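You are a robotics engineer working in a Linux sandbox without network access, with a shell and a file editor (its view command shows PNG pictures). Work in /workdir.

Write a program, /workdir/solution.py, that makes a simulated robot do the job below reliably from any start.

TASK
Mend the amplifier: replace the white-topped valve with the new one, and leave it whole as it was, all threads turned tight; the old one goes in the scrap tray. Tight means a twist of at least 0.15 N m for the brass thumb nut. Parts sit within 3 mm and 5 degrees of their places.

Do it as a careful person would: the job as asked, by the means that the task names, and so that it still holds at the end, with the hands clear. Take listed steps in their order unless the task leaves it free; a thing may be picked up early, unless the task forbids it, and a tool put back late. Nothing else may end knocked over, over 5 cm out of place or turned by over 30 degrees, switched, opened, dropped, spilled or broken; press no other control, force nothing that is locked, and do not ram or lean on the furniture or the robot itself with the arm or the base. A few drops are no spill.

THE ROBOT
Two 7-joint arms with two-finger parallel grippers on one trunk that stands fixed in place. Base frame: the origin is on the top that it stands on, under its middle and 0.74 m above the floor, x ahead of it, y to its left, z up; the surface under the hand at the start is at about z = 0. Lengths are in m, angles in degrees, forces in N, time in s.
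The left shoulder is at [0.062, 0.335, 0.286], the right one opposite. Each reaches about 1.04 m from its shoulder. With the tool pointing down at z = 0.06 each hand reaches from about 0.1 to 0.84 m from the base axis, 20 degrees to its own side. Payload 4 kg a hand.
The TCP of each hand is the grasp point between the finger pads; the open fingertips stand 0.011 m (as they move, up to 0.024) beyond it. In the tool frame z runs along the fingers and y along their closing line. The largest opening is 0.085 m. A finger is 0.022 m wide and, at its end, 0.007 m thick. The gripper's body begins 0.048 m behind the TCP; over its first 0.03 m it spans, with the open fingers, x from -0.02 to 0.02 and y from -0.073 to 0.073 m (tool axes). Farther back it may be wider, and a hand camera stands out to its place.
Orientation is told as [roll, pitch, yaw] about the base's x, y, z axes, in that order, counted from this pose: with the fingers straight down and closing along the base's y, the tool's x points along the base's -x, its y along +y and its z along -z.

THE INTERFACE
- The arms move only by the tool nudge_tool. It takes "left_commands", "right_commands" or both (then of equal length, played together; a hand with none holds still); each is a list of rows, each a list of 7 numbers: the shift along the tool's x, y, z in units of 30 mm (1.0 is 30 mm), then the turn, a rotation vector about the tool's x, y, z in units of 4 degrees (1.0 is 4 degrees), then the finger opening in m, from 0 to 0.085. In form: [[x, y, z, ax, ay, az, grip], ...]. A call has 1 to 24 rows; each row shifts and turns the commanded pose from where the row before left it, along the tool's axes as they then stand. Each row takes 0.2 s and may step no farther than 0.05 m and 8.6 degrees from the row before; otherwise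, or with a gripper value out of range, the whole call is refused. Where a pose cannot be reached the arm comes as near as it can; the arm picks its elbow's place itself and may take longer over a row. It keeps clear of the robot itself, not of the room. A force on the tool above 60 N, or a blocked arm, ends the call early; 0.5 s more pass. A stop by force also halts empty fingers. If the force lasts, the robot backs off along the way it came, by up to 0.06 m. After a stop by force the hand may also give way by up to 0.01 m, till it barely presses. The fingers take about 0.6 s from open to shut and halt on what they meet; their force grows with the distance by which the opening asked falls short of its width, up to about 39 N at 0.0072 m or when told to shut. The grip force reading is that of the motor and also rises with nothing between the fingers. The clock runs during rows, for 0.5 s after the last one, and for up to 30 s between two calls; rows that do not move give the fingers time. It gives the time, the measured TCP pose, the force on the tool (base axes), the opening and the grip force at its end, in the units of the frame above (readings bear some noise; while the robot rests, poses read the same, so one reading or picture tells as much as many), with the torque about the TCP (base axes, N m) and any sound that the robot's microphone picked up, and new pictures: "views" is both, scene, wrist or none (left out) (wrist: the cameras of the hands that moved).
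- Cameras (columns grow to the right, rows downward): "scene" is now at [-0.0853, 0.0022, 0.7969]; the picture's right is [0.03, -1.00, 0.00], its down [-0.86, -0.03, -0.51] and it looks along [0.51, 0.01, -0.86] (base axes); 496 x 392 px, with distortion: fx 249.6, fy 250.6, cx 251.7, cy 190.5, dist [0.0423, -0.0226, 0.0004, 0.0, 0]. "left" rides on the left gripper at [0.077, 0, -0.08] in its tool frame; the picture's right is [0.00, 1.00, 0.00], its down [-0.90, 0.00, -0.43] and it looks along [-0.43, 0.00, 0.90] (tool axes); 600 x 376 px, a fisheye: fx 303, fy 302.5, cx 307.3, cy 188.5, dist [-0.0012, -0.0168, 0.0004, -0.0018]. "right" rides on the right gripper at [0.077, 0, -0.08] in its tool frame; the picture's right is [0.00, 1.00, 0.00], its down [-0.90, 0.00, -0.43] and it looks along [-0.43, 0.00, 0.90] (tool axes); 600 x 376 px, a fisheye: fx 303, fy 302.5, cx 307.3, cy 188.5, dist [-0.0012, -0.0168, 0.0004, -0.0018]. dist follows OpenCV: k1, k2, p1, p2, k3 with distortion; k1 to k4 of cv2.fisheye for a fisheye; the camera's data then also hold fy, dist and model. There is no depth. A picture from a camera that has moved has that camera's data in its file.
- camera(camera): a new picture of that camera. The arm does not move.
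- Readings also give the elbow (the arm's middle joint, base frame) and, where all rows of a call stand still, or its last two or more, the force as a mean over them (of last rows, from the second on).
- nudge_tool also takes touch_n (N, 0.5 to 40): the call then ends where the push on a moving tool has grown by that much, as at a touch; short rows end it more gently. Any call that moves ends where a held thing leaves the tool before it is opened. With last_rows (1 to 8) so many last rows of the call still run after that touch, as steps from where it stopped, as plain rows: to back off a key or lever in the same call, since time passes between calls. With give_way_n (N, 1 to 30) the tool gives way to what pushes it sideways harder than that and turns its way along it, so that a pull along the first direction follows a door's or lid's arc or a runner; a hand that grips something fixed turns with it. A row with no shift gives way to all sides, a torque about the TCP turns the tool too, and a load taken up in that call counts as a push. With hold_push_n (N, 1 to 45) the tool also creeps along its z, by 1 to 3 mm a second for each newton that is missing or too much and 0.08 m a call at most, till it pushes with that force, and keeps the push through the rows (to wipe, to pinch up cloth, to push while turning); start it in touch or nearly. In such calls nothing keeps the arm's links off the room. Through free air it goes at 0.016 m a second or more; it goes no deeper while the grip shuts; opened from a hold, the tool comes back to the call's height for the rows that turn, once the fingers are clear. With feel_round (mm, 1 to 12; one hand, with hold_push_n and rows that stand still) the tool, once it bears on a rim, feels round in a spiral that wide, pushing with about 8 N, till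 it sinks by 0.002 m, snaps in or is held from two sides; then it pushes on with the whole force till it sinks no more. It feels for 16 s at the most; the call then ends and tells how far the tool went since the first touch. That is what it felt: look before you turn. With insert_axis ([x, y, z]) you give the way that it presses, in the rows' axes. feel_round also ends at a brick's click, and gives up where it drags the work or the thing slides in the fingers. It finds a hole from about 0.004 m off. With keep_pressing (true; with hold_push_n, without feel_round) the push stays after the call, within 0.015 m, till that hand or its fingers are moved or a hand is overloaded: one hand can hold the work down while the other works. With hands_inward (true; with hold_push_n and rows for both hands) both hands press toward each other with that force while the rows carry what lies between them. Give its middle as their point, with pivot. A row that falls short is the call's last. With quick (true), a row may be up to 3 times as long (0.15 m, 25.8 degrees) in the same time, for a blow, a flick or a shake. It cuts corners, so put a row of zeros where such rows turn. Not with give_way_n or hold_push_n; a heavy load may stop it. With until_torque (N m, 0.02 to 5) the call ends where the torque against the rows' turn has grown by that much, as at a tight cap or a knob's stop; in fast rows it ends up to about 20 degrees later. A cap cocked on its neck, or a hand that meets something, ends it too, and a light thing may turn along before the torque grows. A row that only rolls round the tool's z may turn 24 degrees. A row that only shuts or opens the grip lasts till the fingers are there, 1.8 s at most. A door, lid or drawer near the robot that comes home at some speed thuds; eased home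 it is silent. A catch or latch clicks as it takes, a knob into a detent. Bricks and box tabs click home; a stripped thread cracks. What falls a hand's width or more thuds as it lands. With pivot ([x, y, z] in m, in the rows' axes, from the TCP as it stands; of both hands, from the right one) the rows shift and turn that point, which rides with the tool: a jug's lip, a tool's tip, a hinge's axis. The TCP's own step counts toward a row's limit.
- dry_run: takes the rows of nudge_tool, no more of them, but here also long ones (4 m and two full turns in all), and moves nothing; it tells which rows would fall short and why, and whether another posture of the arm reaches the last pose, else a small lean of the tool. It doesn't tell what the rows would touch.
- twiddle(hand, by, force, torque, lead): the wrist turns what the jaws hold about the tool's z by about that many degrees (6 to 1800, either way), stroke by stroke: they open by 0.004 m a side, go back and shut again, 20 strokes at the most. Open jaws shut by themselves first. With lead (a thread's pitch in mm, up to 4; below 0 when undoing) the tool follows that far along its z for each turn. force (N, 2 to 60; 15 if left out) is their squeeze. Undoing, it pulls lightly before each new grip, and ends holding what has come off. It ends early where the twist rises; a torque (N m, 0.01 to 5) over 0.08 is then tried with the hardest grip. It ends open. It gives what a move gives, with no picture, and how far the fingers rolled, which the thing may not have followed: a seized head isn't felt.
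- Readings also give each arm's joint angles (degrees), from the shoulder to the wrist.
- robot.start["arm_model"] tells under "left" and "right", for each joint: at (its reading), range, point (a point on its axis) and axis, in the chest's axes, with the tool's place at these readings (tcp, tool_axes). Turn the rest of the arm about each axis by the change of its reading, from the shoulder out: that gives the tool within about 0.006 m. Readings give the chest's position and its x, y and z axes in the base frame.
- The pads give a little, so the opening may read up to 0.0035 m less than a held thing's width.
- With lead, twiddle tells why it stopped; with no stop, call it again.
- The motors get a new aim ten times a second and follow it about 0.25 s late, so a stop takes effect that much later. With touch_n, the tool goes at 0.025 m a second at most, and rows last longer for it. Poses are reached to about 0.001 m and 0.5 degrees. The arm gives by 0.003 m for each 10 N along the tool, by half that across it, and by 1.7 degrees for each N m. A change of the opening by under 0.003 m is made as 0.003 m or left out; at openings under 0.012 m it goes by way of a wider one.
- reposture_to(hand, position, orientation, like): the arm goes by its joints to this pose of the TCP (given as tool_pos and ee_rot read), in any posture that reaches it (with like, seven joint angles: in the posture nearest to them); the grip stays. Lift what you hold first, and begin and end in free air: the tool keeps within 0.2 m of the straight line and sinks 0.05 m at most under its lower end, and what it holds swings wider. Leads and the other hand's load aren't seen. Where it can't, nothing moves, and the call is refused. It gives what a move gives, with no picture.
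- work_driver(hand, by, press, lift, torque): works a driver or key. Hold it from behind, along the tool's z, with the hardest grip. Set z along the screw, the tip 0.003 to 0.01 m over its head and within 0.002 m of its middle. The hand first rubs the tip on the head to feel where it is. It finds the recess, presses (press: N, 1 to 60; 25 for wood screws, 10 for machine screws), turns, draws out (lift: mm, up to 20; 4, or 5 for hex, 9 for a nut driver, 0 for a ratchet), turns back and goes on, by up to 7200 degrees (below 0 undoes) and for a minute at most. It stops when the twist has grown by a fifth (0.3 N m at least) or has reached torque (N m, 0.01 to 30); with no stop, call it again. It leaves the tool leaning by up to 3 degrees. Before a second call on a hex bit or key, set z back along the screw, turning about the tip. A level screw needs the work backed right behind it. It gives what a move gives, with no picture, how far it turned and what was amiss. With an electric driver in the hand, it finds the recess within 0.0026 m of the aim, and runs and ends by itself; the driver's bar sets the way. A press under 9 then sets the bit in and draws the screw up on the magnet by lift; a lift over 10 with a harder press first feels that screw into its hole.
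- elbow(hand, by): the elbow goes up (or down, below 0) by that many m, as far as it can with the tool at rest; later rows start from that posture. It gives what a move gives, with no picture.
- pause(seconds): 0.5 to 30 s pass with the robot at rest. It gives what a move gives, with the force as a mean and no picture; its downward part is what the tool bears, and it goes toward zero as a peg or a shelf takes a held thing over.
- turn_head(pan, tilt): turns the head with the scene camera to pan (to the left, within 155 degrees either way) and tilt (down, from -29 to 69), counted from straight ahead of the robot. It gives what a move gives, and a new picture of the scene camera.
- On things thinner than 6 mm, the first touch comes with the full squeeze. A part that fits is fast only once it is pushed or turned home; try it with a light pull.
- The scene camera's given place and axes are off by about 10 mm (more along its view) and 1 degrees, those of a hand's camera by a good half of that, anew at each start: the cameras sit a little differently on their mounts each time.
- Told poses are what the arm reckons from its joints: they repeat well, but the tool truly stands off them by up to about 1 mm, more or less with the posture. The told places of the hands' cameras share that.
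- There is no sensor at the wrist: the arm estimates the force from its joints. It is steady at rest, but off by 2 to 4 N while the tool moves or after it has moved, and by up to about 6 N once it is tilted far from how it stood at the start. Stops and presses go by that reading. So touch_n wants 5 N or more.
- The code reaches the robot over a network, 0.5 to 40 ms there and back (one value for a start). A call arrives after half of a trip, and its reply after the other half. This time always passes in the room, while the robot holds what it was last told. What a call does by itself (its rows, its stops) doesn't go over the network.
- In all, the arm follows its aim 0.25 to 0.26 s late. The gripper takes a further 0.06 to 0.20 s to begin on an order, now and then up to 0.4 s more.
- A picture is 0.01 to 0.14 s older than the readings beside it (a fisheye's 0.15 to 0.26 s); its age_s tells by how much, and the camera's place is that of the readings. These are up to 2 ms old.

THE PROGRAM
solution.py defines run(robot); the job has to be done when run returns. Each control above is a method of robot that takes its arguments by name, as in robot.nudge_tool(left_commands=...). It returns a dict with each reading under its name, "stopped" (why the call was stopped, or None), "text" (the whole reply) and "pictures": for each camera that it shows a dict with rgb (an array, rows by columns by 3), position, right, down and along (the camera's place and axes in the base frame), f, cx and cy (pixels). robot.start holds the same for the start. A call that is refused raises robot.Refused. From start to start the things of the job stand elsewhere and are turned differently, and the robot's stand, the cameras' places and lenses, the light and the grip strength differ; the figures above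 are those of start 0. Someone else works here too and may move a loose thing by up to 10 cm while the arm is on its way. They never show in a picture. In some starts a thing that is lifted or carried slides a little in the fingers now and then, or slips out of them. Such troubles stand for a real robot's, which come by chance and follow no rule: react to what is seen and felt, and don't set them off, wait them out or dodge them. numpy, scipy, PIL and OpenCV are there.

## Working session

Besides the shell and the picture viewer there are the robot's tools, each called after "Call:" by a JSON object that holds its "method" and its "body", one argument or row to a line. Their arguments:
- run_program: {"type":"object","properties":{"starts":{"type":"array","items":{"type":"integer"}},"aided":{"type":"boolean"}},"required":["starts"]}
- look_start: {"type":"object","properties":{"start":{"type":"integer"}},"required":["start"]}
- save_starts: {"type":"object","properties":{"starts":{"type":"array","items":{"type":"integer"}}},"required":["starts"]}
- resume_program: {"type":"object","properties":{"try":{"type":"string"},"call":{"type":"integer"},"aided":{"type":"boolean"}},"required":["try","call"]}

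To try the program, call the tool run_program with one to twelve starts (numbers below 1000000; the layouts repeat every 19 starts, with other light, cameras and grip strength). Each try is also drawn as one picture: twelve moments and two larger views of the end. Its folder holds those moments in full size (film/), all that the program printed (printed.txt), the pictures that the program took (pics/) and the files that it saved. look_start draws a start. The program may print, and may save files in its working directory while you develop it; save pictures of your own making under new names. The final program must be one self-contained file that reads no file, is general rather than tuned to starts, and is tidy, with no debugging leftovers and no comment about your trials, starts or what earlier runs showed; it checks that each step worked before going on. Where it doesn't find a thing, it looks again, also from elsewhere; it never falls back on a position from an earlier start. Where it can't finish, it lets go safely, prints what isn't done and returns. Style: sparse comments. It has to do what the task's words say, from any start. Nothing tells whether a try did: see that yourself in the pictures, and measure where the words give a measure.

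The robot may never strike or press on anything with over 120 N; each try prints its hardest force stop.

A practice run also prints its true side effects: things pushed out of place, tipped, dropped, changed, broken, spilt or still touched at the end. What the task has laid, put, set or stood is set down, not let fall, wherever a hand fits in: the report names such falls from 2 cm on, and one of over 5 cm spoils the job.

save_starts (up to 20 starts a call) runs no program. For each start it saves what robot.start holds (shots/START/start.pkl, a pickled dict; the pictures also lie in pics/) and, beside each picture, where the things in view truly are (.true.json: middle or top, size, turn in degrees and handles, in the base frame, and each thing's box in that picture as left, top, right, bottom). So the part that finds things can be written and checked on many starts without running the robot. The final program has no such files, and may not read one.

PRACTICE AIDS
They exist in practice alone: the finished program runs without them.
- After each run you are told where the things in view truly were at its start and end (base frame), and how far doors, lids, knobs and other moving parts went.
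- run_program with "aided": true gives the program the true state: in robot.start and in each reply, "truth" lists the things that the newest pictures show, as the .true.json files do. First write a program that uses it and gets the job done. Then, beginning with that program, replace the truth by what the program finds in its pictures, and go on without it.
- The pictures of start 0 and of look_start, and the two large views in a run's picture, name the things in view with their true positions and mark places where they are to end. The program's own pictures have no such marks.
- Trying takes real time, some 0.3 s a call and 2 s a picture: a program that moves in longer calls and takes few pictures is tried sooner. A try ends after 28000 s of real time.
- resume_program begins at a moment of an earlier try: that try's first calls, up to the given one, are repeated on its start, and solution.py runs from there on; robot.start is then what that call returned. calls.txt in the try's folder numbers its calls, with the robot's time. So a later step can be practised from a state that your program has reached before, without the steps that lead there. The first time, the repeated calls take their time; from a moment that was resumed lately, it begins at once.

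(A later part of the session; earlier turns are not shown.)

```bash
cd /workdir; sed -n 520,603p dev/see.py; cat dev/arm.py
```

```text
    valve.R = axes(unit(valve.R[:, 2] * [1, 1, 0]) + slope * UP, UP)
    valve.p = middle - VALVE_MIDDLE * valve.R[:, 2]


def surface(views, valve, points, normals):
    """The colours at those of the valve's points that face a camera."""
    seen = [(v, v.project(valve.at(points[unit(normals) @ valve.R.T @ unit(v.t - valve.p) > 0.3]))) for v in views]
    return np.vstack([v.colour(uv)[v.shows(uv)] for v, uv in seen] + [np.zeros(3)])


def brownness(views, valve, low, high):
    rings = lathe(*((h, 0.015) for h in np.linspace(low, high, 6)))
    return np.median(ratio(surface(views, valve, rings, rings * [1, 1, 0]), 0, 1))


def top_level(views, valve):
    """How light the valve's dome is."""
    rings = lathe(*DOME[1:])
    return np.median(light(surface(views, valve, rings, rings - DOME[0][0] * UP)))


def fit_lying_valve(views, middle, axis, board):
    """Fits it either way round; the brown base tells which is right."""
    options = []
    for way in (axis, -axis):
        valve = new_valve(middle - VALVE_MIDDLE * way, axes(way, UP))
        valve.free = [0, 1, 5]
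        for reaches in ((12, 8), (5, 3), (2.5,)):
            settle(valve, board)
            support = fit(views, [valve], reaches)
        lead = brownness(views, valve, 0.016, 0.032) - brownness(views, valve, 0.04, 0.07)
        options.append((lead + 0.002 * support[BASE] / len(views), valve))
    return max(options, key=lambda option: option[0])[1]


def spot_valve(views, near, board):
    spots = [locate(view, is_dark, np.r_[near[:2], 0.021], 0.22, (0.064, 0.016), (0.095, 0.04)) for view in views]
    note('valve spots', [round(float(s[0]), 2) for s in spots])
    options = [fit_lying_valve(views, p, rot(UP, yaw) @ X, board) for score, p, yaw in spots if score > 0.6]
    return best_borne_out(views, options, near, 0.25)


def see_through(views, points):
    """The share of the points behind which the chassis, the board or the bench shows."""
    uvs = [(view, view.project(points)) for view in views]
    return np.mean(np.concatenate([is_ground(view.colour(uv))[view.shows(uv)] for view, uv in uvs] + [[1.0]]))


def still_there(view, thing):
    """Whether a look from close by shows the thing where it is thought to be."""
    seen = copy.copy(thing)
    fit([view], [seen], (20, 12, 6, 3))
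    note('close', seen.p - thing.p, seen.yaw - thing.yaw, borne_out([view], seen))
    return apart(seen.p, thing.p) < 0.006 and borne_out([view], seen) > 0.15


def holds_valve(view, tray):
    """Whether the dark base of a valve shows inside the tray."""
    points = tray.at(box(np.arange(-0.034, 0.035, 0.002), np.arange(-0.05, 0.051, 0.002), (TRAY_FLOOR + BASE_WIDTH / 2,)))
    uv = view.project(points.reshape(35, 51, 3))
    dark = (1 - is_lit(view.colour(uv))) * view.shows(uv)
    note('dark in tray', cv2.blur(dark, (8, 8), borderType=cv2.BORDER_CONSTANT).max())
    return cv2.blur(dark, (8, 8), borderType=cv2.BORDER_CONSTANT).max() > 0.85


def line_angle(views, valve, profile, contrast):
    """Where round the valve a white line of that profile runs, in degrees from its x axis; None if it is not seen."""
    angles = np.arange(0, 360, 2)
    normals = np.array([rot(UP, a) @ X for a in angles])
    points = valve.at(normals[:, None] * profile[:, 1:] + profile[:, :1] * UP)
    best = contrast, None
    for view in views:
        uv = view.project(points)
        level = np.percentile(light(view.colour(uv)), 30, axis=1)
        level = (np.roll(level, 1) + level + np.roll(level, -1)) / 3
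        facing = np.sum(normals @ valve.R.T * unit(view.t - points[:, 0]), 1)
        ridge = level - np.maximum(np.roll(level, 7), np.roll(level, -7))
        ridge *= (facing > 0.4) * (view.shows(uv).mean(1) > 0.7)
        if ridge.max() > best[0]:
            around = np.arange(-5, 6)
            weight = np.maximum(ridge[(np.argmax(ridge) + around) % len(angles)] - ridge.max() / 2, 0)
            best = ridge.max(), wrap(angles[np.argmax(ridge)] + 2 * (weight @ around) / weight.sum())
    note('ridge', np.array(best))
    return best[1]


# ---------------------------------------------------------------- arms

DOWN = np.diag([-1.0, 1.0, -1.0])
WIDE = 0.085
HAND_LENGTH, UPPER_ARM, FOREARM = 0.3095, 0.4208, 0.3143
READY, PARKED = [50, -3, 0, 108, 0, 75], [20, -28, 0, 48, 0, 105]

Load = namedtuple('Load', 'name thing width')


class Trouble(Exception):
    pass


def require(condition, complaint):
    if not condition:
        raise Trouble(complaint)


def turn_between(A, B):
    return Rot.from_matrix(A.T @ B).as_rotvec(degrees=True)


def angle_between(A, B):
    return np.linalg.norm(turn_between(A, B))


class Chain:
    def __init__(self, model, origin, chest_axes):
        chest = np.array(chest_axes).T
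        self.at, self.limit = np.array(model['at']), np.array(model['range'])
        self.point = np.array(model['point']) @ chest.T + origin
        self.axis = unit(np.array(model['axis']) @ chest.T)
        self.tcp, self.tool = chest @ model['tcp'] + origin, chest @ np.array(model['tool_axes']).T
        self.shoulder = self.point[1]
        self.roll_sign = np.sign(self.axis[6] @ self.tool[:, 2])

    def forward(self, q):
        R, t, points, directions = np.eye(3), np.zeros(3), [], []
        turns = Rot.from_rotvec(self.axis * np.radians(q - self.at)[:, None]).as_matrix()
        for p, a, T in zip(self.point, self.axis, turns):
            points.append(R @ p + t)
            directions.append(R @ a)
            R, t = R @ T, t + R @ (p - T @ p)
        return R @ self.tcp + t, R @ self.tool, np.array(points), np.array(directions)

    def posture(self, p, R):
        """The elbow-up joint angles nearest to the pose, and their ease: below 0 out of reach, 1 well within it."""
        w = p - HAND_LENGTH * R[:, 2] - self.shoulder
        span = np.linalg.norm(w)
        d = np.clip(span, 0.26, 0.722)
        lean = np.arccos(w[2] / span) - np.arccos((UPPER_ARM**2 + d * d - FOREARM**2) / (2 * UPPER_ARM * d))
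        bend = np.pi - np.arccos((UPPER_ARM**2 + FOREARM**2 - d * d) / (2 * UPPER_ARM * FOREARM))
        q = np.array([heading(w) * np.sign(self.axis[0, 2]), np.degrees(lean), 0, np.degrees(bend), 0, 0, 0])
        _, straight, _, a = self.forward(q)
        B = np.column_stack([a[4], a[5], np.cross(a[4], a[5])])
        q[4:] = Rot.from_matrix(B.T @ R @ straight.T @ B).as_euler('XYX', degrees=True) * [1, 1, np.sign(a[4] @ a[6])]
        return q, min(1, (0.722 - span) / 0.04, (span - 0.26) / 0.04, (150 - abs(q[4])) / 30,
                      (q[5] - 8) / 15, (113 - q[5]) / 15, (168 - abs(q[6])) / 35)


class Link:
    def __init__(self, robot):
        self.robot, self.state, self.snaps = robot, dict(robot.start), 0
        self.arms = Arm(self, 'left'), Arm(self, 'right')
        self.posts = [Post(np.zeros(3), 0.04)] + [Post(arm.chain.point[0], 0.06) for arm in self.arms]

    def away(self, p):
        """The place nearest to p where a hand can turn freely beside the robot's posts."""
        for post in self.posts:
            p = p + unit((p - post.p) * [1, 1, 0]) * max(0.11 - post.distance(p[None])[0], 0)
        return p

    def call(self, name, **arguments):
        try:
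            reply = getattr(self.robot, name)(**arguments)
        except self.robot.Refused as refusal:
            raise Trouble(f'{name} was refused: {refusal}') from None
        self.state.update(reply)
        self.snaps += any(line.startswith('heard') and 'snap' in line for line in reply['text'].splitlines())
        for arm in self.arms:
            if arm.load and not arm.holding:
                raise Trouble(f'the {arm.load.name} slipped out of the {arm.side} hand')
        return reply


class Arm:
    def __init__(self, link, side):
        start = link.state
        self.link, self.side, self.camera = link, side, Camera()
        self.chain = Chain(start['arm_model'][side], np.array(start['chest position']), start['chest axes'])
        self.grip, self.load = WIDE, None
        self.sync()

    def read(self, name):
        return np.array(self.link.state[f'{self.side}_{name}'])

    @property
    def p(self):
        return self.read('tool_pos')

    @property
    def R(self):
        return Rot.from_euler('xyz', self.read('ee_rot'), degrees=True).as_matrix() @ DOWN

    @property
    def q(self):
        return self.read('joint angles')

    @property
    def gap(self):
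        return float(self.read('finger_gap'))

    @property
    def parked(self):
        return self.p[2] > 0.6

    @property
    def holding(self):
        return self.load is not None and self.gap > self.load.width - 0.008

    @property
    def carried(self):
        return self.load.thing.carried(self.p, self.R)

    def placing(self, place):
        """The hand's pose with its load at that place."""
        R = place.R @ self.load.thing.R.T
        return place.p - R @ self.load.thing.p, R

    def sync(self):
        self.aim_p, self.aim_R = self.p, self.R

    def ease(self, p, R):
        return self.chain.posture(p, R)[1]

    def rolled(self, p, R, wrist):
        """R rolled about the fingers so that the last joint stands at this angle."""
        return R @ rot(UP, (wrist - self.chain.posture(p, R)[0][6]) * self.chain.roll_sign)

    def leaned(self, p, R):
        """R leaned toward or away from the shoulder by as little as brings p within reach."""
        across = unit(np.cross(p - self.chain.shoulder, UP))
        options = [rot(across, sign * deg) @ R for deg in range(0, 45, 4) for sign in (1, -1)]
        return next((T for T in options if self.ease(p, T) > 0.2), R)

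    def upright(self, p, wrist=0.0):
        return self.rolled(p, self.leaned(p, self.rolled(p, DOWN, 0.0)), wrist)

    def follow(self, poses, **options):
        """Runs the tool through the poses; returns why it stopped, or None."""
        for first in range(0, len(poses), 24):
            rows = []
            for p, R in poses[first:first + 24]:
                step = np.r_[self.aim_R.T @ (p - self.aim_p) / 0.03, turn_between(self.aim_R, R) / 4, self.grip]
                rows.append(step.tolist())
                self.aim_p, self.aim_R = p, R
            stopped = self.link.call('nudge_tool', **{f'{self.side}_commands': rows}, **options)['stopped']
            if stopped or 'hold_push_n' in options:
                self.sync()
            if stopped:
                return stopped
        return None

    def line(self, p, R=None, step=0.04, **options):
        turn = turn_between(self.aim_R, self.aim_R if R is None else R)
        n = int(max(np.linalg.norm(p - self.aim_p) / step, np.linalg.norm(turn) / 8.4)) + 1
        shares = np.arange(1, n + 1) / n
        return self.follow([(self.aim_p + s * (p - self.aim_p), self.aim_R @ rot(turn, s)) for s in shares], **options)

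    def arrive(self, p, R, within):
        for _ in range(3):
            if np.linalg.norm(self.p - p) < within and angle_between(self.R, R) < 600 * within:
                return
            self.sync()
            if self.line(p, R):
                break
        if np.linalg.norm(self.p - p) > within + 0.002 or angle_between(self.R, R) > 600 * within + 1:
            self.sync()
            raise Trouble(f'the {self.side} hand did not get where it was sent')

    def move(self, p, R=None, step=0.04, within=0.003):
        R = self.aim_R if R is None else R
        stopped = self.line(p, R, step)
        require(not stopped, stopped)
        self.arrive(p, R, within)

    def path(self, p, R):
        """Poses along the straight line to p, turning the way that the wrist joints allow."""
        start, goal = self.chain.posture(self.aim_p, self.aim_R)[0], self.chain.posture(p, R)[0]
        start[4:] = self.q[4:] + wrap(start[4:] - self.q[4:])
        turns = [self.chain.forward(q)[1] for q in np.linspace(start, goal, 21)]
        fastest = 20 * max(angle_between(A, B) for A, B in zip(turns, turns[1:]))
        n = int(max(np.linalg.norm(p - self.aim_p) / 0.04, fastest / 7.8)) + 1
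        places, postures = np.linspace(self.aim_p, p, n + 1)[1:], np.linspace(start, goal, n + 1)[1:]
        return [(at, self.chain.forward(q)[1]) for at, q in zip(places, postures)]

    def travel(self, p, R, within=0.003):
        stopped = self.follow(self.path(p, R))
        require(not stopped, stopped)
        self.arrive(p, R, within)

    def swing(self, joints, wrist):
        """Goes by the joints into the posture."""
        q = np.r_[joints, np.clip(wrist, -150, 150)]
        p, R = self.chain.forward(q)[:2]
        angles = Rot.from_matrix(R @ DOWN).as_euler('xyz', degrees=True)
        stopped = self.link.call('reposture_to', hand=self.side, position=p.tolist(), orientation=angles.tolist(),
                                 like=q.tolist())['stopped']
        self.sync()
        require(not stopped, stopped)

    def rise(self, z):
        """Goes up to no less than z, and out from beside a post."""
        above = np.r_[self.aim_p[:2], max(z, self.aim_p[2])]
        for p in (above, self.link.away(above)):
            if np.linalg.norm(p - self.aim_p) > 0.004:
                self.move(p, self.leaned(p, self.aim_R), step=0.025, within=0.015)

    def cross(self, p, R, z=0.21, within=0.003):
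        """Goes up, over at no less than z, and down to the pose."""
        above = np.r_[p[:2], max(z, p[2])]
        clear = self.link.away(above)
        goal = self.chain.posture(clear + 0.04 * UP, self.leaned(clear + 0.04 * UP, R))[0]
        if self.parked:
            self.swing(READY, self.q[6] + np.clip(goal[6] - self.q[6], -60, 60))
        self.rise(z)
        twisted = abs(self.q[2]) > 60 and all(arm is self or arm.parked for arm in self.link.arms)
        if twisted or min(self.ease(*pose) for pose in self.path(clear, self.leaned(clear, R))) < 0:
            self.rise(z + 0.04)
            try:
                self.swing(goal[:6], goal[6])
            except Trouble:
                self.rise(0.3)
                self.swing(READY, self.q[6])
                self.swing(goal[:6], goal[6])
        for stage, onward in ((clear, above), (above, p)):
            if np.linalg.norm(stage - onward) > 0.001:
                self.travel(stage, self.leaned(stage, R), within=0.02)
        self.travel(p, R, within)

    def park(self):
        if not self.parked:
            self.rise(0.26)
            self.swing(READY, self.q[6])
            self.swing(PARKED, self.q[6])

    def wait(self, rows=1, **options):
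        return self.follow([(self.aim_p, self.aim_R)] * rows, **options)

    def spin(self, deg, advance=0.0, **options):
        n = int(abs(deg) / 11.7) + 1
        p, R = self.aim_p, self.aim_R
        return self.follow([(p + s * advance * R[:, 2], R @ rot(UP, s * deg)) for s in np.arange(1, n + 1) / n], **options)

    def feel(self, p, step=0.002, force=7):
        """Goes toward p till something is touched, and tells whether it was."""
        for attempt in range(5):
            before = self.p
            if not self.line(p, step=step, touch_n=force):
                return False
            if attempt and np.linalg.norm(self.p - before) < 0.0015:
                break
        return True

    def open(self, gap):
        self.load = None
        if self.grip != gap:
            self.grip = gap
            self.wait()

    def shut(self, width):
        self.grip = 0.0
        self.wait()
        require(abs(self.gap - width) < 0.002, f'the {self.side} hand shut to {self.gap:.4f} m instead of {width} m')

    def take(self, name, thing, width):
        """Shuts on the thing, which the jaws centre and square up between them."""
        self.shut(width)
        held = thing.relative(self.p, self.R)
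        middle = held.middle * [1, 0, 1]
        if abs(held.R[1, 2]) < 0.7:
            held.R = axes(held.R[:, 2] * [1, 0, 1], held.R[:, 0])
        held.p += middle - held.middle
        self.load = Load(name, held, width)

    def back_off(self, by, step=0.015):
        self.move(self.aim_p - by * self.aim_R[:, 2], step=step, within=0.01)

    def picture(self):
        self.link.call('pause', seconds=0.5)
        return View(self.link.call('camera', camera=self.side)['pictures'][self.side], self.camera)

    def look(self):
        view = self.picture()
        view.hide_hand(self.p, self.R, self.gap)
        return view.without([self.carried]) if self.load else view
```

```bash
cd /workdir; sed -n 1,400p dev/job.py
```

```text
# ---------------------------------------------------------------- the job

HAND = np.vstack([lattice(part, 0.015) for part in (
    PALM, box((-0.04, 0.04), (-0.04, 0.04), (-0.078, -0.35)), box((0.04, 0.1), (-0.025, 0.025), (-0.062, -0.2)))])
BASE_GRIP, GLASS_GRIP, GRIP_DEPTH = 0.024, 0.0664, 0.013
NUT_DEPTH, NUT_GRIP, CAGE_GRIP = 0.02, 0.0265, 0.0815
NUT_OPENING, CAGE_OPENING, VALVE_OPENING, PASSING_OPENING = 0.038, 0.068, 0.044, 0.056
STROKE, TIGHT = 264, 0.23
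VALVE_MEETING, NUT_MEETING = np.array([0.33, 0.0, 0.25]), np.array([0.37, 0.0, 0.28])
ATTEMPTS = 6


@functools.lru_cache(None)
def hand_points(*gaps):
    return np.vstack([lattice(part, 0.006) for gap in gaps for part in finger_boxes(gap)] + [HAND])


def clearance(points, things):
    return min(thing.distance(points).min() for thing in things)


def base_grasp(valve):
    """The hand's pose on the base of a valve whose x axis points at the hand, the camera on the side of the pins."""
    R = axes(-valve.R[:, 0], -valve.R[:, 2])
    return valve.at([0, 0, BASE_GRIP]) - GRIP_DEPTH * R[:, 2], R


def laid_valve(middle, way):
    return new_valve(middle - VALVE_MIDDLE * way, axes(way, UP))


def by_top(load):
    return load.thing.R[2, 2] < -0.9


def by_base(load):
    return load.width == BASE_WIDTH and load.thing.R[0, 2] < 0


class Job:
    def __init__(self, robot):
        self.link = Link(robot)
        self.left, self.right = self.link.arms
        self.board = self.amp = self.socket = self.cage_grip = None
        self.loose = {}
        self.nut_out = 0.0
        self.tried_socket = False

    def other(self, arm):
        return self.right if arm is self.left else self.left

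    def use(self, arm):
        self.other(arm).park()
        return arm

    def scout(self):
        return self.use(self.right if self.left.parked and not self.right.parked else self.left)

    @property
    def holder(self):
        return next((arm for arm in self.link.arms if arm.load), None)

    def fixtures(self):
        """The robot's own posts, the block on the board and the leaflet behind it."""
        return self.link.posts + [
            Thing([], self.board.at([-0.064, -0.2, 0]), self.board.R, bulk=[box((-0.022, 0.022), (-0.022, 0.022), (0, 0.025))]),
            Thing([], self.board.at([0.145, 0, 0]), self.board.R @ rot(Y, 25), bulk=[box((0, 0.02), (-0.26, 0.26), (0, 0.3))])]

    def supports(self):
        """The board, the amplifier and, unless it stands aside, the cage on it."""
        return [self.board, self.amp] + [self.seated_cage()] * ('cage' not in self.loose)

    def obstacles(self, but=None):
        return self.fixtures() + self.supports()[1:] + [thing for name, thing in self.loose.items() if name != but]

    # ---- looking

    def survey(self):
        picture = self.link.state['pictures'].get('scene')
        for pan in (0, 30, -30, None):
            self.board = picture and spot_board(View(picture, Camera()))
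            if self.board or pan is None:
                break
            picture = self.link.call('turn_head', pan=pan, tilt=62)['pictures']['scene']
        require(self.board, 'the parts board was not found')
        for arm in self.link.arms:
            if not arm.parked:
                side = np.sign(arm.chain.shoulder[1])
                arm.move(np.array([min(arm.p[0], 0.3), side * max(side * arm.p[1], 0.15), 0.34]), within=0.02)
        views = self.calibrate(self.use(self.right)) + self.calibrate(self.use(self.left))
        for name, end in itertools.product(('tray', 'new valve'), (0.24, -0.24)):
            place = self.board.at([-0.06, end, 0])
            found = name not in self.loose and self.spot(name, sorted(views, key=lambda view: apart(view.t, place))[:4], place)
            if found:
                self.loose[name] = found

    def calibrate(self, arm):
        """Finds how the hand's camera really sits by fitting the board, the chassis and the nut from all round."""
        arm.camera.mount = np.zeros(6)
        centre, views, poses = self.amp or self.board, [], []
        for wrist, y, z in ((0, 0, 0.28), (135, 0, 0.22), (45, 0.12, 0.26), (45, -0.12, 0.26), (-45, 0, 0.22),
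                            (-135, -0.12, 0.26), (-135, 0.12, 0.26)):
            p = centre.at([0 if self.amp else -0.02, y, z])
            arm.cross(p, arm.upright(p, wrist), within=0.02)
            views.append(arm.picture())
            poses.append((arm.p, arm.R, arm.gap))
        fit(views, [self.board], (30, 20, 10, 5), arm.camera)
        balance(arm.camera, views, self.board)
        guesses = [spot_amplifier(view, centre.p, centre.yaw) for view in views]
        options = [guess for guess in guesses + [self.amp] if guess]
        for option in options:
            fit(views, [option], (20, 12, 6, 3))
        self.amp = best_borne_out(views, options, centre.p, 0.15)
        require(self.amp, 'the amplifier was not found')
        fit(views, [self.board, self.amp], (10, 5), arm.camera)
        balance(arm.camera, views, self.board)
        nut = new_nut(self.amp.at([0, 0, CAGE_TOP]))
        support = fit(views, [self.board, self.amp, nut], camera=arm.camera)
        note('calibrate', list(support.values()), self.amp.p, self.amp.yaw, nut.p, arm.camera.mount)
        require(support[BOARD] > 120 and support[CHASSIS] > 120 and support[NUT] > 30, 'the camera could not be checked')
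        for view, pose in zip(views, poses):
            view.hide_hand(*pose)
        return views

    def look_round(self, arm, place, z=0.21, wrists=(90, -90)):
        """Views of the place from above, by default from two opposite sides."""
        p = np.r_[place[:2], max(z, 0.245) if arm.load else z]
        out = (p - arm.chain.shoulder) * [1, 1, 0]
        p = self.link.away(p + unit(out) * (np.clip(np.linalg.norm(out), 0.27, 0.62) - np.linalg.norm(out)))
        views = []
        for wrist in sorted(wrists, key=lambda wrist: abs(wrist - arm.q[6])):
            arm.cross(p, arm.upright(p, wrist), p[2], within=0.02)
            views.append(arm.look())
        return views

    def sight_amplifier(self, arm):
        """Fits the amplifier anew, and follows it if it has been moved."""
        for _ in range(4):
            before = self.amp
            views = self.look_round(arm, before.p)
            guesses = [before, spot_amplifier(views[-1], before.p, before.yaw)]
            found = best_borne_out(views, fits_round(views, guesses, 0.006), before.middle, 0.15)
            self.amp = found or before
            if found and apart(found.p, before.p) < 0.015:
                fit(views, [found], (3, 2.5))
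                note('amp', self.amp.p, self.amp.yaw, np.array([round(borne_out([view], self.amp), 2) for view in views]))
                return views
        raise Trouble('the amplifier was not found')

    def spot(self, name, views, near):
        """The loose thing as these views show it near that place, or None."""
        known = self.loose.get(name)
        if name == 'nut':
            others = self.fixtures() + [thing for other, thing in self.loose.items() if other != name]
            return spot_nut([view.without(others) for view in views], near, self.supports())
        views = [view.without(self.obstacles(name)) for view in views]
        if name == 'tray':
            guesses = [spot_tray(view, near) for view in views] + [known]
            return best_borne_out(views, fits_round(views, guesses, 0.01), near, 0.35)
        if name == 'cage':
            guesses = [spot_cage(view, near, self.board) for view in views] + [known and known.p[2] < 0.015 and known]
            return best_borne_out(views, fits_round(views, guesses, 0.012), near, 0.4)
        valve = spot_valve(views, near, self.board)
        if valve:
            note('top level', name, top_level(views, valve))
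        return valve

    def search(self, arm, name):
        """Finds a loose thing from above, where it was last or else anywhere round the board."""
        known = self.loose.get(name)
        ring = ((-0.06, -0.2), (-0.06, 0.2), (-0.14, 0), (0.07, -0.2), (0.07, 0.2), (-0.02, -0.36), (-0.02, 0.36), (0, 0))
        places = [self.board.at([x, y, 0]) for x, y in ring]
        if known:
            places = sorted(places + [known.middle], key=lambda place: apart(place, known.middle))
        for place in places:
            for _ in range(3):
                found = self.spot(name, self.look_round(arm, place), place)
                if found is None:
                    break
                self.loose[name] = found
                if apart(found.middle, place) < CLOSE:
                    note('found', name, found.middle, found.yaw, heading(found.R[:, 2]), known and np.r_[known.middle, known.yaw])
                    return found
                place = found.middle
        raise Trouble(f'the {name} was not found')

    def free_spot(self, arm, size, tool_z, ends):
        """The place on the bare board with most room for something of this size."""
        footprint = lattice(box((-size[0] / 2, size[0] / 2), (-size[1] / 2, size[1] / 2), (0,)), 0.012) @ self.board.R.T
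        for end in ends:
            centre = self.board.at([0.05, end * 0.2, BOARD_TOP])
            grid, colours, shown = self.look_round(arm, centre + 0.025 * X, 0.24, (0,))[0].plan(centre, 0.2, 0.004)
            bare = cv2.medianBlur(((is_board(colours) > 0.5) & shown).astype(np.uint8), 5)
            room = cv2.distanceTransform(bare, cv2.DIST_L2, 3) * 0.004
            options = []
            for p in grid[20:-20:2, 20:-20:2].reshape(-1, 3):
                cells = np.round((p + footprint - grid[0, 0]) / 0.004).astype(int)
                options.append((room[cells[:, 0], cells[:, 1]].min(), tuple(p)))
            for margin, p in sorted(options, reverse=True):
                p, at = np.array(p), np.r_[p[:2], tool_z]
                if margin > 0.008 and arm.ease(at, arm.rolled(at, DOWN, 0)) > 0 and self.amp.distance(at[None]) > 0.06:
                    return p
        raise Trouble('no room was found on the board')

    # ---- picking up and setting down

    def reach_for(self, arm, p, R, opening, clear, name):
        """Brings the open hand from that far back down onto its grasp, feeling its way."""
        arm.open(opening)
        arm.cross(p - clear * R[:, 2], R, within=0.001)
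        require(not arm.feel(p, 0.005), f'the fingers met something beside the {name}')

    def best_pose(self, name, arms, options):
        """Of the (cost, p, R, width, opening), the cheapest once tight room and a strained posture count too, with its arm."""
        obstacles, least, best = self.obstacles(name), np.inf, None
        for cost, p, R, *gaps in sorted(options, key=lambda option: option[0]):
            if cost >= least:
                break
            hand = p + hand_points(*gaps) @ R.T
            if (hand[:, 2] < floor_under(hand, self.board)).any():
                continue
            low = hand[:, 2] < p[2] + 0.025
            room = min(clearance(hand[low], obstacles) / 0.004, clearance(hand[~low], obstacles) / 0.012, 1)
            for arm in arms if room > 0 else ():
                ease = min(arm.ease(p, R), arm.ease(p - 0.04 * R[:, 2], R))
                total = cost + 5 * (1 - room) ** 2 + 2 * (1 - ease) + 0.3 * arm.parked
                if ease > 0 and total < least:
                    least, best = total, (arm, p, R, *gaps)
        note('best pose', name, least, best and (best[0].side, best[1], best[2][:, 2], heading(best[2][:, 0]), best[3]))
        return best

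    def pick_up(self, name, arm, p, R, width, opening):
        self.reach_for(self.use(arm), p, R, opening, 0.04, name)
        require(still_there(arm.look(), self.loose[name]), f'the {name} is not where it was')
        arm.take(name, self.loose[name], width)
        del self.loose[name]

    def touch_down(self, arm, p, R, z=0.21):
        arm.cross(p + 0.045 * UP, R, z)
        if not arm.feel(p + 0.006 * UP, 0.005):
            arm.feel(p - 0.015 * UP, 0.0015)
        require(abs(arm.p[2] - p[2]) < 0.014, f'something is in the way of the {arm.load.name}')

    def set_down(self, arm, place, p, R, opening, z=0.21):
        self.touch_down(arm, p, R, z)
        place.p[:2] += (arm.p - p)[:2]
        self.loose[arm.load.name] = place
        arm.open(opening)
        arm.back_off(0.06)

    def lying_place(self, arm, middle, way):
        """How to lay the held valve there, whichever way round is easier on the arm and clearer of other things."""
        points, obstacles = hand_points(VALVE_OPENING), self.obstacles('tray')

        def merit(place):
            p, R = arm.placing(place)
            return min(arm.ease(p, R), clearance(p + points @ R.T, obstacles) / 0.01)

        place = max((laid_valve(middle, sign * way) for sign in (1, -1)), key=merit)
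        note('lying place', merit(place), place.middle)
        require(arm.ease(*arm.placing(place)) > 0, f'the place for the {arm.load.name} is out of reach')
        return place

    def put_aside(self, arm, spot=None):
        """Sets what the hand holds down on the bare board."""
        name = arm.load.name
        if name == 'nut':
            spot = self.nut_spot(arm) if spot is None else spot
            self.set_down(arm, new_nut(spot), *self.nut_release(arm, spot))
        elif name == 'cage':
            place = new_cage(self.cage_spot(arm) if spot is None else spot, self.board.yaw)
            self.set_down(arm, place, place.at([0, 0, CAGE_GRIP]), place.R @ self.cage_grip, CAGE_OPENING, 0.255)
        else:
            arm = self.hold_level()
            spot = self.free_spot(arm, (0.06, 0.095), 0.04, (-1, 1))
            place = self.lying_place(arm, spot + BASE_WIDTH / 2 * UP, self.board.R[:, 1])
            self.set_down(arm, place, *arm.placing(place), BASE_WIDTH + 0.008, 0.24)

    # ---- the nut

    def nut_on_stud(self, views):
        nut = new_nut(self.amp.at([0, 0, CAGE_TOP + NUT_PITCH * self.nut_out]))
        nut.free = [0, 1, 2]
        fit(views, [nut])
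        note('nut', nut.p, borne_out(views, nut), borne_out(views, new_nut(nut.p, NUT_FACE)))
        return nut if borne_out(views, new_nut(nut.p, NUT_FACE)) > 0.45 and apart(nut.p, self.amp.p) < 0.004 else None

    def stud_grasp(self, arm, roll):
        p = self.amp.at([0, 0, CAGE_TOP + NUT_GRIP + NUT_PITCH * self.nut_out])
        return p, arm.rolled(p, DOWN, roll * arm.chain.roll_sign)

    def nut_grasp(self, nut):
        """By its rim and from straight above where there is room, else aslant or, if it is on edge, by its faces."""
        flat, options = nut.R[2, 2] > 0.7, []
        for yaw in range(0, 360, 15 if flat else 90):
            width, straight = NUT_HEIGHT if yaw % 180 and not flat else NUT_WIDTH, rot(UP, heading(nut.R[:, 2]) + yaw) @ DOWN
            base = 3 * (width == NUT_HEIGHT) + abs(self.left.chain.posture(nut.middle + NUT_DEPTH * UP, straight)[0][6]) / 300
            for pitch, shift, shy in itertools.product(range(-36, 37, 12), np.linspace(-0.006, 0.006, 7), (0, 0.003)):
                R = straight @ rot(Y, pitch)
                cost = base + abs(pitch) / 15 + 200 * abs(shift) + 400 * shy
                options.append((cost, nut.middle + R @ [shift, 0, -NUT_DEPTH - shy], R, width, width + NUT_OPENING - NUT_WIDTH))
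        return self.best_pose('nut', self.link.arms, options)

    def nut_release(self, arm, spot):
        """The hand's pose that lays the nut on the spot as flat as the grip allows."""
        options = []
        for wrist, pitch in itertools.product(range(-120, 121, 30), range(-48, 49, 6)):
            R = arm.rolled(spot + NUT_GRIP * UP, DOWN, wrist) @ rot(Y, pitch)
            nut = arm.load.thing.carried(np.zeros(3), R)
            cost = np.degrees(np.arccos(min(abs(nut.R[2, 2]), 1))) / 10 + abs(pitch) / 100 + abs(wrist) / 300
            options.append((cost, spot - np.r_[nut.middle[:2], nut.at(NUT_BODY.vertices)[:, 2].min()], R, NUT_OPENING))
        release = self.best_pose('nut', [arm], options)
        require(release, 'no way was found to set the nut down')
        return release[1:]

    def nut_spot(self, arm):
        return self.free_spot(arm, (0.05, 0.05), 0.035, (-1, 1))

    def take_nut(self):
        """Unscrews it, or picks it up where it lies, for which the cage may have to come off."""
        nut = self.nut_on_stud(self.sight_amplifier(self.use(self.left)))
        if nut:
            self.loose.pop('nut', None)
            return self.unscrew(self.left, nut)
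        grasp = self.nut_grasp(self.search(self.left, 'nut'))
        if grasp is None and 'cage' not in self.loose:
            require(all(map(self.attempt, (self.remove_cage, self.remove_nut, self.refit_cage))), 'the nut is shut in')
            grasp = self.nut_grasp(self.search(self.left, 'nut'))
        require(grasp, 'no way was found to take the nut')
        self.pick_up('nut', *grasp)

    def unscrew(self, arm, nut):
        self.amp.p[:2] = nut.p[:2]
        self.reach_for(arm, *self.stud_grasp(arm, STROKE / 2), NUT_OPENING, 0.035, 'nut')
        for _ in range(14):
            arm.arrive(*self.stud_grasp(arm, STROKE / 2), 0.0012)
            arm.take('nut', new_nut(arm.p - NUT_GRIP * UP), NUT_WIDTH)
            self.nut_out = min(self.nut_out + STROKE / 360, NUT_TURNS)
            if self.nut_out == NUT_TURNS:
                arm.line(arm.aim_p + 0.001 * UP)
            arm.spin(-STROKE, -NUT_PITCH * STROKE / 360)
            if self.nut_out == NUT_TURNS and self.lifts_off(arm):
                return
            arm.open(NUT_OPENING)
            arm.spin(STROKE)
        raise Trouble('the nut did not come off')

    def lifts_off(self, arm):
        """Pulls lightly at the nut, and takes it off the stud unless the thread holds it."""
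        if arm.feel(arm.aim_p + 0.008 * UP, 0.001):
            return False
        arm.back_off(0.02, 0.006)
        return True

    def remove_nut(self):
        arm = self.use(self.holder or self.left)
        spot = self.nut_spot(arm)
        if not arm.load:
            self.take_nut()
        self.put_aside(self.holder, spot if arm.load else None)

    def turn_over(self, giver):
        """Passes the nut to the other hand, which takes it from the opposite side."""
        taker, way = self.other(giver), -np.sign(giver.chain.shoulder[1]) * Y
        giver.cross(NUT_MEETING - NUT_DEPTH * way, axes(way, UP + X), 0.28, within=0.001)
        nut = giver.carried
        self.reach_for(taker, nut.middle + NUT_DEPTH * way, axes(-way, UP - X), NUT_OPENING, 0.06, 'nut')
        taker.take('nut', nut, NUT_WIDTH)
        giver.open(NUT_OPENING)
        giver.back_off(0.07)

    def start_nut(self, arm):
        """Tells whether the thread has taken the nut, which it does with only one of its faces down."""
        self.nut_out = NUT_TURNS
        self.sight_amplifier(arm)
        p, R = self.stud_grasp(arm, -STROKE / 2)
        arm.travel(p + 0.035 * UP, R)
        arm.move(p + 0.018 * UP, R, step=0.01, within=0.0006)
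        arm.feel(p - 0.005 * UP, 0.0015, 6)
        if arm.p[2] > p[2] + 0.007:
            arm.wait(2, hold_push_n=6, feel_round=4)
        require(arm.p[2] < p[2] + 0.007, 'the nut does not go onto the stud')
        arm.spin(STROKE, hold_push_n=4)
        if self.lifts_off(arm):
            return False
        self.nut_out -= STROKE / 360
        arm.open(NUT_OPENING)
        return True

    def tighten(self, arm):
        rose = False
        for _ in range(12):
            arm.travel(*self.stud_grasp(arm, 0), 0.0012)
            reply = self.link.call('twiddle', hand=arm.side, by=540, force=30, torque=TIGHT, lead=1000 * NUT_PITCH)
            arm.sync()
            arm.grip, rolled = arm.gap, abs(reply['fingers rolled'])
            self.nut_out = max(self.nut_out - rolled / 360, 0)
            rose, before = 'rose' in (reply['stopped'] or ''), rose
```

```bash
cd /workdir; sed -n 400,790p dev/job.py
```

```text
            rose, before = 'rose' in (reply['stopped'] or ''), rose
            if rose and before and rolled < 45:
                break
        else:
            raise Trouble('the nut did not come tight')
        note('nut out', self.nut_out)
        self.nut_out = 0.0
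        arm.shut(NUT_WIDTH)
        arm.spin(20)
        arm.open(NUT_OPENING)
        arm.back_off(0.04)
        nut = self.nut_on_stud(self.sight_amplifier(arm))
        require(nut and nut.p[2] < CAGE_TOP + 0.0032, 'the nut is not down on the cage')

    def refit_nut(self):
        require('cage' not in self.loose, 'the cage is not on the amplifier')
        for _ in range(6):
            if self.holder:
                self.put_aside(self.use(self.holder))
            self.take_nut()
            arm = self.holder
            if np.linalg.norm(arm.load.thing.p - NUT_GRIP * UP) < 0.0015:
                if self.start_nut(arm):
                    return self.tighten(arm)
                self.turn_over(arm)
        raise Trouble('the thread does not take the nut')

    # ---- the cage

    def across(self, arm):
        """The upright hand, in the amplifier's frame, that closes from front to back and is easier on the wrist."""
        p = self.amp.at([0, 0, CAGE_TOP])
        return min((rot(UP, yaw) @ DOWN for yaw in (90, -90)), key=lambda R: abs(arm.chain.posture(p, self.amp.R @ R)[0][6]))

    def seated_cage(self):
        return new_cage(self.amp.at([0, 0, CHASSIS_TOP]), self.amp.yaw)

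    def cage_on_amplifier(self, views):
        cage = self.seated_cage()
        gaps = see_through(views, cage.at(lattice(box((-0.022, 0.022), (-0.056, 0.056), (CAGE_HEIGHT,)), 0.003)))
        note('cage gaps', gaps)
        if gaps > 0.4:
            return None
        cage.free = [0, 1, 2, 5]
        fit(views, [cage], (12, 8, 4, 2.5))
        note('cage', cage.p, cage.yaw, borne_out(views, cage))
        return cage

    def seated(self, cage):
        return cage and np.linalg.norm(cage.p - self.amp.at([0, 0, CHASSIS_TOP])) < 0.005

    def cage_grasp(self, cage):
        return cage.at([0, 0, CAGE_GRIP]), rot(UP, wrap(cage.yaw - self.amp.yaw, 180)) @ self.amp.R @ self.cage_grip

    def take_cage(self, arm):
        cage = self.cage_on_amplifier(self.sight_amplifier(arm))
        if cage:
            if self.seated(cage):
                cage = self.seated_cage()
            self.reach_for(arm, *self.cage_grasp(cage), CAGE_OPENING, 0.05, 'cage')
            arm.take('cage', cage, CAGE_WIDTH)
            self.loose.pop('cage', None)
        else:
            left_at, cage = self.loose.get('cage'), self.search(arm, 'cage')
            # While it stands as it was set down, that place is truer than the pictures.
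            if left_at and np.linalg.norm(cage.p - left_at.p) < 0.002 and abs(wrap(cage.yaw - left_at.yaw, 180)) < 2:
                cage = self.loose['cage'] = left_at
            self.pick_up('cage', arm, *self.cage_grasp(cage), CAGE_WIDTH, CAGE_OPENING)
        arm.back_off(0.02, 0.005)
        arm.back_off(0.09, 0.012)

    def cage_spot(self, arm):
        return self.free_spot(arm, (CAGE_WIDTH, 0.118), 0.09, (1, -1))

    def remove_cage(self):
        arm = self.use(self.left)
        self.cage_grip = self.across(arm)
        spot = self.cage_spot(arm)
        if not arm.load:
            self.take_cage(arm)
        self.put_aside(arm, spot)

    def refit_cage(self):
        arm = self.use(self.left)
        if arm.load:
            self.put_aside(arm)
        self.take_cage(arm)
        p, R = self.amp.at([0, 0, CHASSIS_TOP + CAGE_GRIP]), self.amp.R @ self.cage_grip
        arm.cross(p + 0.11 * UP, R, 0.255, within=0.001)
        view = arm.look()
        note('amp still', borne_out([view], self.amp))
        require(borne_out([view], self.amp) > 0.1, 'the amplifier is not where it was')
        require(not arm.feel(p + 0.025 * UP, 0.005), 'the cage does not go over the valves')
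        arm.arrive(p + 0.025 * UP, R, 0.0006)
        arm.feel(p - 0.006 * UP)
        if arm.p[2] > p[2] + 0.003:
            arm.wait(2, hold_push_n=10, feel_round=4)
            arm.feel(np.r_[arm.p[:2], p[2] - 0.006])
        require(arm.p[2] < p[2] + 0.01, 'the cage does not sit down')
        arm.open(CAGE_OPENING)
        arm.back_off(0.06)
        require(self.seated(self.cage_on_amplifier(self.sight_amplifier(arm))), 'the cage is not in its place')

    # ---- passing a valve between the hands

    def meeting(self, top):
        """The valve where the hands pass it, its x axis toward the hand that has its base."""
        toward_top = np.sign(top.chain.shoulder[1]) * Y
        R = axes(UP + 0.36 * toward_top, -toward_top)
        return new_valve(VALVE_MEETING - BASE_GRIP * R[:, 2], R)

    def glass_grasp(self, top, wrist):
        valve = self.meeting(top)
        p = valve.at([0, 0, GLASS_GRIP])
        return p, top.rolled(p, axes(-valve.R[:, 2], X), wrist)

    def inspect(self, top):
        """Shows the valve in the top hand to the other hand's camera from four sides; tells if its key was seen."""
        viewer, held = self.other(top), top.load.thing
        side = 1 if top.q[6] > 0 else -1
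        top.cross(*self.glass_grasp(top, 135 * side), 0.26)
        p, R = base_grasp(self.meeting(top))
        viewer.open(PASSING_OPENING)
        viewer.cross(p - 0.05 * R[:, 2], R, min(0.26, viewer.aim_p[2]))
        camera, views = Camera(viewer.camera.gain, np.repeat([0.0007, 0.004], 3)), []
        for wrist in side * np.array([135, 45, -45, -135]):
            if views:
                top.travel(*self.glass_grasp(top, wrist))
            views.append(viewer.look().seen_from(top.p, top.R, camera))
        held.solids, held.free = [RAISED_BASE, SPIGOT], [0, 1, 2, 3, 4]
        support = fit(views, [held], (20, 12, 6, 3, 2.5), camera)
        key = line_angle(views, held, KEY_STRIPE, 45)
        note('held', held.p, held.R[:, 2], held.yaw, key, list(support.values()), top.carried.middle)
        require(support[RAISED_BASE] > 60, 'the valve in the hand was not seen well')
        if key is not None:
            held.R = held.R @ rot(UP, key)
        return key is not None

    def pass_down(self, top):
        receiver, valve = self.other(top), top.carried
        valve = new_valve(valve.p, axes(valve.R[:, 2], self.meeting(top).R[:, 0]))
        p, R = base_grasp(valve)
        receiver.move(p - 0.04 * R[:, 2], R, within=0.001)
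        require(not receiver.feel(p, 0.005), 'the hands met')
        receiver.take(top.load.name, valve, BASE_WIDTH)
        top.open(PASSING_OPENING)
        top.back_off(0.015)

    def pass_up(self, giver, turn):
        """The top hand takes the valve by its glass, with its x axis as near to turn's as the valve allows."""
        top, valve = self.other(giver), giver.carried
        p, R = valve.at([0, 0, GLASS_GRIP]), axes(-valve.R[:, 2], turn[:, 0])
        top.travel(p + (top.aim_p - p) @ R[:, 2] * R[:, 2], R, 0.001)
        require(not top.feel(p, 0.005), 'the hands met')
        top.take(giver.load.name, valve, GLASS_WIDTH)
        giver.open(PASSING_OPENING)
        giver.back_off(0.05)

    def hold_level(self):
        """Passes a valve that hangs by its top to the other hand; returns the hand that holds it from the side."""
        top = self.holder
        if by_top(top.load):
            self.inspect(top)
            self.pass_down(top)
            top.back_off(0.045)
        return self.use(self.holder)

    def lying_grasp(self, name, valve, arms):
        """The best way for one of the arms to take the lying valve: by its base, ready to be passed on, or else anyhow."""
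        options = []
        for base, along, way in ((0, BASE_GRIP, -1), (4, BASE_GRIP, 1), (4.5, 0.053, -1), (4.5, 0.053, 1)):
            straight = axes(-axes(valve.R[:, 2], UP)[:, 0], way * valve.R[:, 2])
            width, pitches = BASE_WIDTH if along == BASE_GRIP else GLASS_WIDTH, range(-30, 31 if base else 19, 6)
            for roll, pitch, depth in itertools.product(range(-30, 31, 6), pitches, (0.013, 0.016, 0.019)):
                R = straight @ rot(X, roll) @ rot(Y, pitch)
                cost = base + (abs(roll) + 0.7 * abs(pitch)) / 30 + 100 * (depth - GRIP_DEPTH)
                options.append((cost, valve.at(along * UP) - depth * R[:, 2], R, width, VALVE_OPENING))
        grasp = self.best_pose(name, arms, options)
        require(grasp, f'no way was found to take the {name}')
        return grasp[:4]

    def take_lying_valve(self, name):
        valve = self.search(self.scout(), name)
        arm, p, R, _ = self.lying_grasp(name, valve, self.link.arms)
        self.use(arm).open(VALVE_OPENING)
        arm.cross(p - 0.07 * R[:, 2], arm.leaned(p - 0.07 * R[:, 2], R), within=0.01)
        before, valve = valve, self.spot(name, [arm.look()], valve.middle)
        require(valve, f'the {name} is not where it was')
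        self.loose[name] = valve
        note('valve', valve.middle, heading(valve.R[:, 2]))
        require(apart(valve.p, before.p) < 0.03, f'the {name} is not where it was')
        arm, p, R, width = self.lying_grasp(name, valve, [arm])
        require(angle_between(R, arm.R) < 60, f'the {name} is not as it was')
        arm.move(p - 0.04 * R[:, 2], R, within=0.001)
        require(not arm.feel(p, 0.004), f'the fingers met something beside the {name}')
        arm.take(name, new_valve(valve.p, axes(valve.R[:, 2], -R[:, 2])), width)
        del self.loose[name]
        arm.back_off(0.04, 0.012)

    # ---- the valves

    def seat(self, socket):
        return new_valve(self.amp.at(socket + VALVE_SEAT * UP), self.amp.R @ rot(UP, 180))

    def stands(self, views, socket):
        """Whether a valve stands in the socket: it then hides the red chassis behind it."""
        behind = see_through(views, self.seat(socket).at(lathe((0.06, 0.008), (0.07, 0.008))))
        note('red behind', behind)
        return behind < 0.3

    def take_valve(self, name, views):
        """Draws it from the socket if the left hand's views show it there, or else picks it up where it lies."""
        if not views or not self.stands(views, self.socket):
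            return self.take_lying_valve(name)
        arm, valve = self.left, self.seat(self.socket)
        self.reach_for(arm, valve.at([0, 0, GLASS_GRIP]), self.amp.R @ self.across(arm), VALVE_OPENING, 0.07, name)
        arm.take(name, valve, GLASS_WIDTH)
        self.loose.pop(name, None)
        arm.back_off(0.02, 0.003)
        arm.back_off(0.11)

    def take_old_valve(self):
        views = self.sight_amplifier(self.use(self.left))
        if self.socket is None:
            sockets = sorted((side * SOCKET_SPACING / 2 * Y for side in (1, -1)), key=lambda s: top_level(views, self.seat(s)))
            plain, white = (top_level(views, self.seat(socket)) for socket in sockets)
            note('domes', plain, white, sockets[1])
            require(white > 1.5 * plain, 'neither valve has a white top')
            self.socket = sockets[1]
        self.take_valve('old valve', views)

    def scrap_old_valve(self):
        if 'old valve' in self.loose:
            arm = self.scout()
            tray = self.search(arm, 'tray')
            if holds_valve(arm.look(), tray):
                del self.loose['old valve']
                return
        if not self.holder:
            self.take_old_valve()
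        arm = self.hold_level()
        tray = self.search(arm, 'tray')
        place = self.lying_place(arm, tray.at([0, 0, TRAY_FLOOR + BASE_WIDTH / 2]), tray.R[:, 1])
        self.touch_down(arm, *arm.placing(place), 0.24)
        require(still_there(arm.look(), tray), 'the tray is not where it was')
        self.loose['old valve'] = arm.carried
        arm.open(BASE_WIDTH + 0.008)
        arm.back_off(0.08)
        require(holds_valve(arm.look(), tray), 'the old valve does not lie in the tray')
        del self.loose['old valve']

    def present(self, giver):
        top = self.other(giver)
        giver.cross(*giver.placing(self.meeting(top)), 0.24)
        p, R = self.glass_grasp(top, 135)
        top.open(PASSING_OPENING)
        top.cross(p - 0.05 * R[:, 2], R, 0.3)
        self.pass_up(giver, R)

    def line_up_key(self, top):
        """Takes the valve anew till its key will face the socket's with the fingers clear of the stud."""
        wanted = heading(self.across(top).T @ -X)
        for _ in range(5):
            off = wrap(top.load.thing.yaw - wanted) if self.inspect(top) else 50
            note('off', off)
            if abs(off) < 25:
                self.other(top).back_off(0.07, 0.03)
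                return
            p, R = self.glass_grasp(top, -off / 2 * top.chain.roll_sign)
            top.travel(p, R)
            self.pass_down(top)
            self.pass_up(self.other(top), R @ rot(UP, off))
        raise Trouble('the key of the new valve could not be lined up')

    def insert(self, arm):
        self.sight_amplifier(arm)
        p, R = arm.placing(self.seat(self.socket))
        arm.cross(p + 0.115 * UP, R, within=0.001)
        self.tried_socket = True
        require(not arm.feel(p + 0.025 * UP, 0.005), 'the new valve met something above the socket')
        arm.arrive(p + 0.025 * UP, R, 0.0006)
        snaps = self.link.snaps
        arm.feel(p - 0.004 * UP, 0.0015, 6)
        if arm.p[2] > p[2] + 0.0085:
            arm.wait(2, hold_push_n=8, feel_round=4)
        require(arm.p[2] < p[2] + 0.0085, 'the pins do not go into the socket')
        for force in (25, 32):
            if self.link.snaps == snaps or force == 25:
                arm.wait(10, hold_push_n=force)
        require(self.link.snaps > snaps, 'the new valve does not snap home')
        arm.open(VALVE_OPENING)
        arm.back_off(0.07)

    def key_error(self, arm):
        """By how much the seated valve's stripe misses the mark of its socket, as seen from the front."""
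        valve = self.seat(self.socket)
        p = valve.at([0.06, 0, 0.17 - VALVE_SEAT])
        arm.cross(p, arm.leaned(p, self.amp.R @ DOWN), 0.2, within=0.01)
        views = [arm.look()]
        stripe, mark = line_angle(views, valve, KEY_STRIPE, 25), line_angle(views, valve, SOCKET_MARK, 25)
        note('key error', stripe, mark)
        require(stripe is not None and abs(stripe) < 25, 'the stripe of the new valve is not at the front')
        return stripe - (1.18 * mark if mark is not None and abs(mark) < 10 else 0)

    def square_new_valve(self):
        """The socket leaves the key some play: the valve is turned within it till the marks are in line."""
        arm = self.scout()
        for _ in range(3):
            error = self.key_error(arm)
            if abs(error) < 2.5:
                return
            p, R = self.seat(self.socket).at([0, 0, GLASS_GRIP]), self.amp.R @ self.across(arm)
            self.reach_for(arm, p, rot(UP, error / 2) @ R, VALVE_OPENING, 0.05, 'new valve')
            arm.shut(GLASS_WIDTH)
            arm.line(p, rot(UP, -error / 2) @ R)
            arm.wait(6, hold_push_n=20)
            arm.open(VALVE_OPENING)
            arm.back_off(0.07)
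        raise Trouble('the new valve does not stay in line with its mark')

    def fit_new_valve(self):
        if not self.holder:
            self.take_valve('new valve', self.tried_socket and self.sight_amplifier(self.use(self.left)))
        if not by_top(self.holder.load) and not by_base(self.holder.load):
            self.put_aside(self.holder)
            self.take_lying_valve('new valve')
        if by_base(self.holder.load):
            self.present(self.holder)
        require(by_top(self.holder.load), 'the new valve could not be taken by its base')
        self.line_up_key(self.holder)
        self.insert(self.use(self.holder))

    # ---- getting out of trouble

    def recover(self):
        """Frees both hands from whatever they are at, keeping hold of what comes along."""
        for arm in self.link.arms:
            arm.sync()
            if arm.load and not arm.holding:
                self.loose[arm.load.name], arm.load = arm.carried, None
        for arm in sorted(self.link.arms, key=lambda arm: arm.holding):
            if arm.parked or arm.holding and not arm.feel(arm.aim_p - 0.03 * arm.aim_R[:, 2], 0.003, 12):
                continue
            if arm.grip == 0 and arm.gap > 0.005:
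                arm.open(min(arm.gap + 0.012, WIDE))
            arm.line(arm.aim_p - 0.05 * arm.aim_R[:, 2], step=0.015)
            arm.open(max(arm.grip, VALVE_OPENING))

    def attempt(self, step):
        for tried in range(ATTEMPTS):
            try:
                if tried:
                    self.recover()
                step()
                return True
            except Trouble as trouble:
                print(f'{step.__name__}: {trouble}')
                note('TROUBLE', trouble)
        return False

    def let_go(self):
        self.recover()
        if self.holder:
            self.put_aside(self.holder)
        for arm in self.link.arms:
            arm.park()

    def lower_and_let_go(self):
        self.recover()
        arm = self.holder
        if arm:
            arm.feel(np.r_[arm.p[:2], 0], 0.005)
            arm.open(arm.gap + 0.012)
            arm.back_off(0.06)

    def withdraw(self):
        self.scout().rise(0.3)


def run(robot):
    job = Job(robot)
    steps = [job.survey, job.remove_nut, job.remove_cage, job.scrap_old_valve, job.fit_new_valve, job.square_new_valve,
             job.refit_cage, job.refit_nut, job.withdraw]
    while steps and job.attempt(steps[0]):
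        steps.pop(0)
    if steps:
        if not job.attempt(job.let_go):
            job.attempt(job.lower_and_let_go)
        print('Not done:', ', '.join(step.__name__.replace('_', ' ') for step in steps))
    else:
        print('Done.')
```

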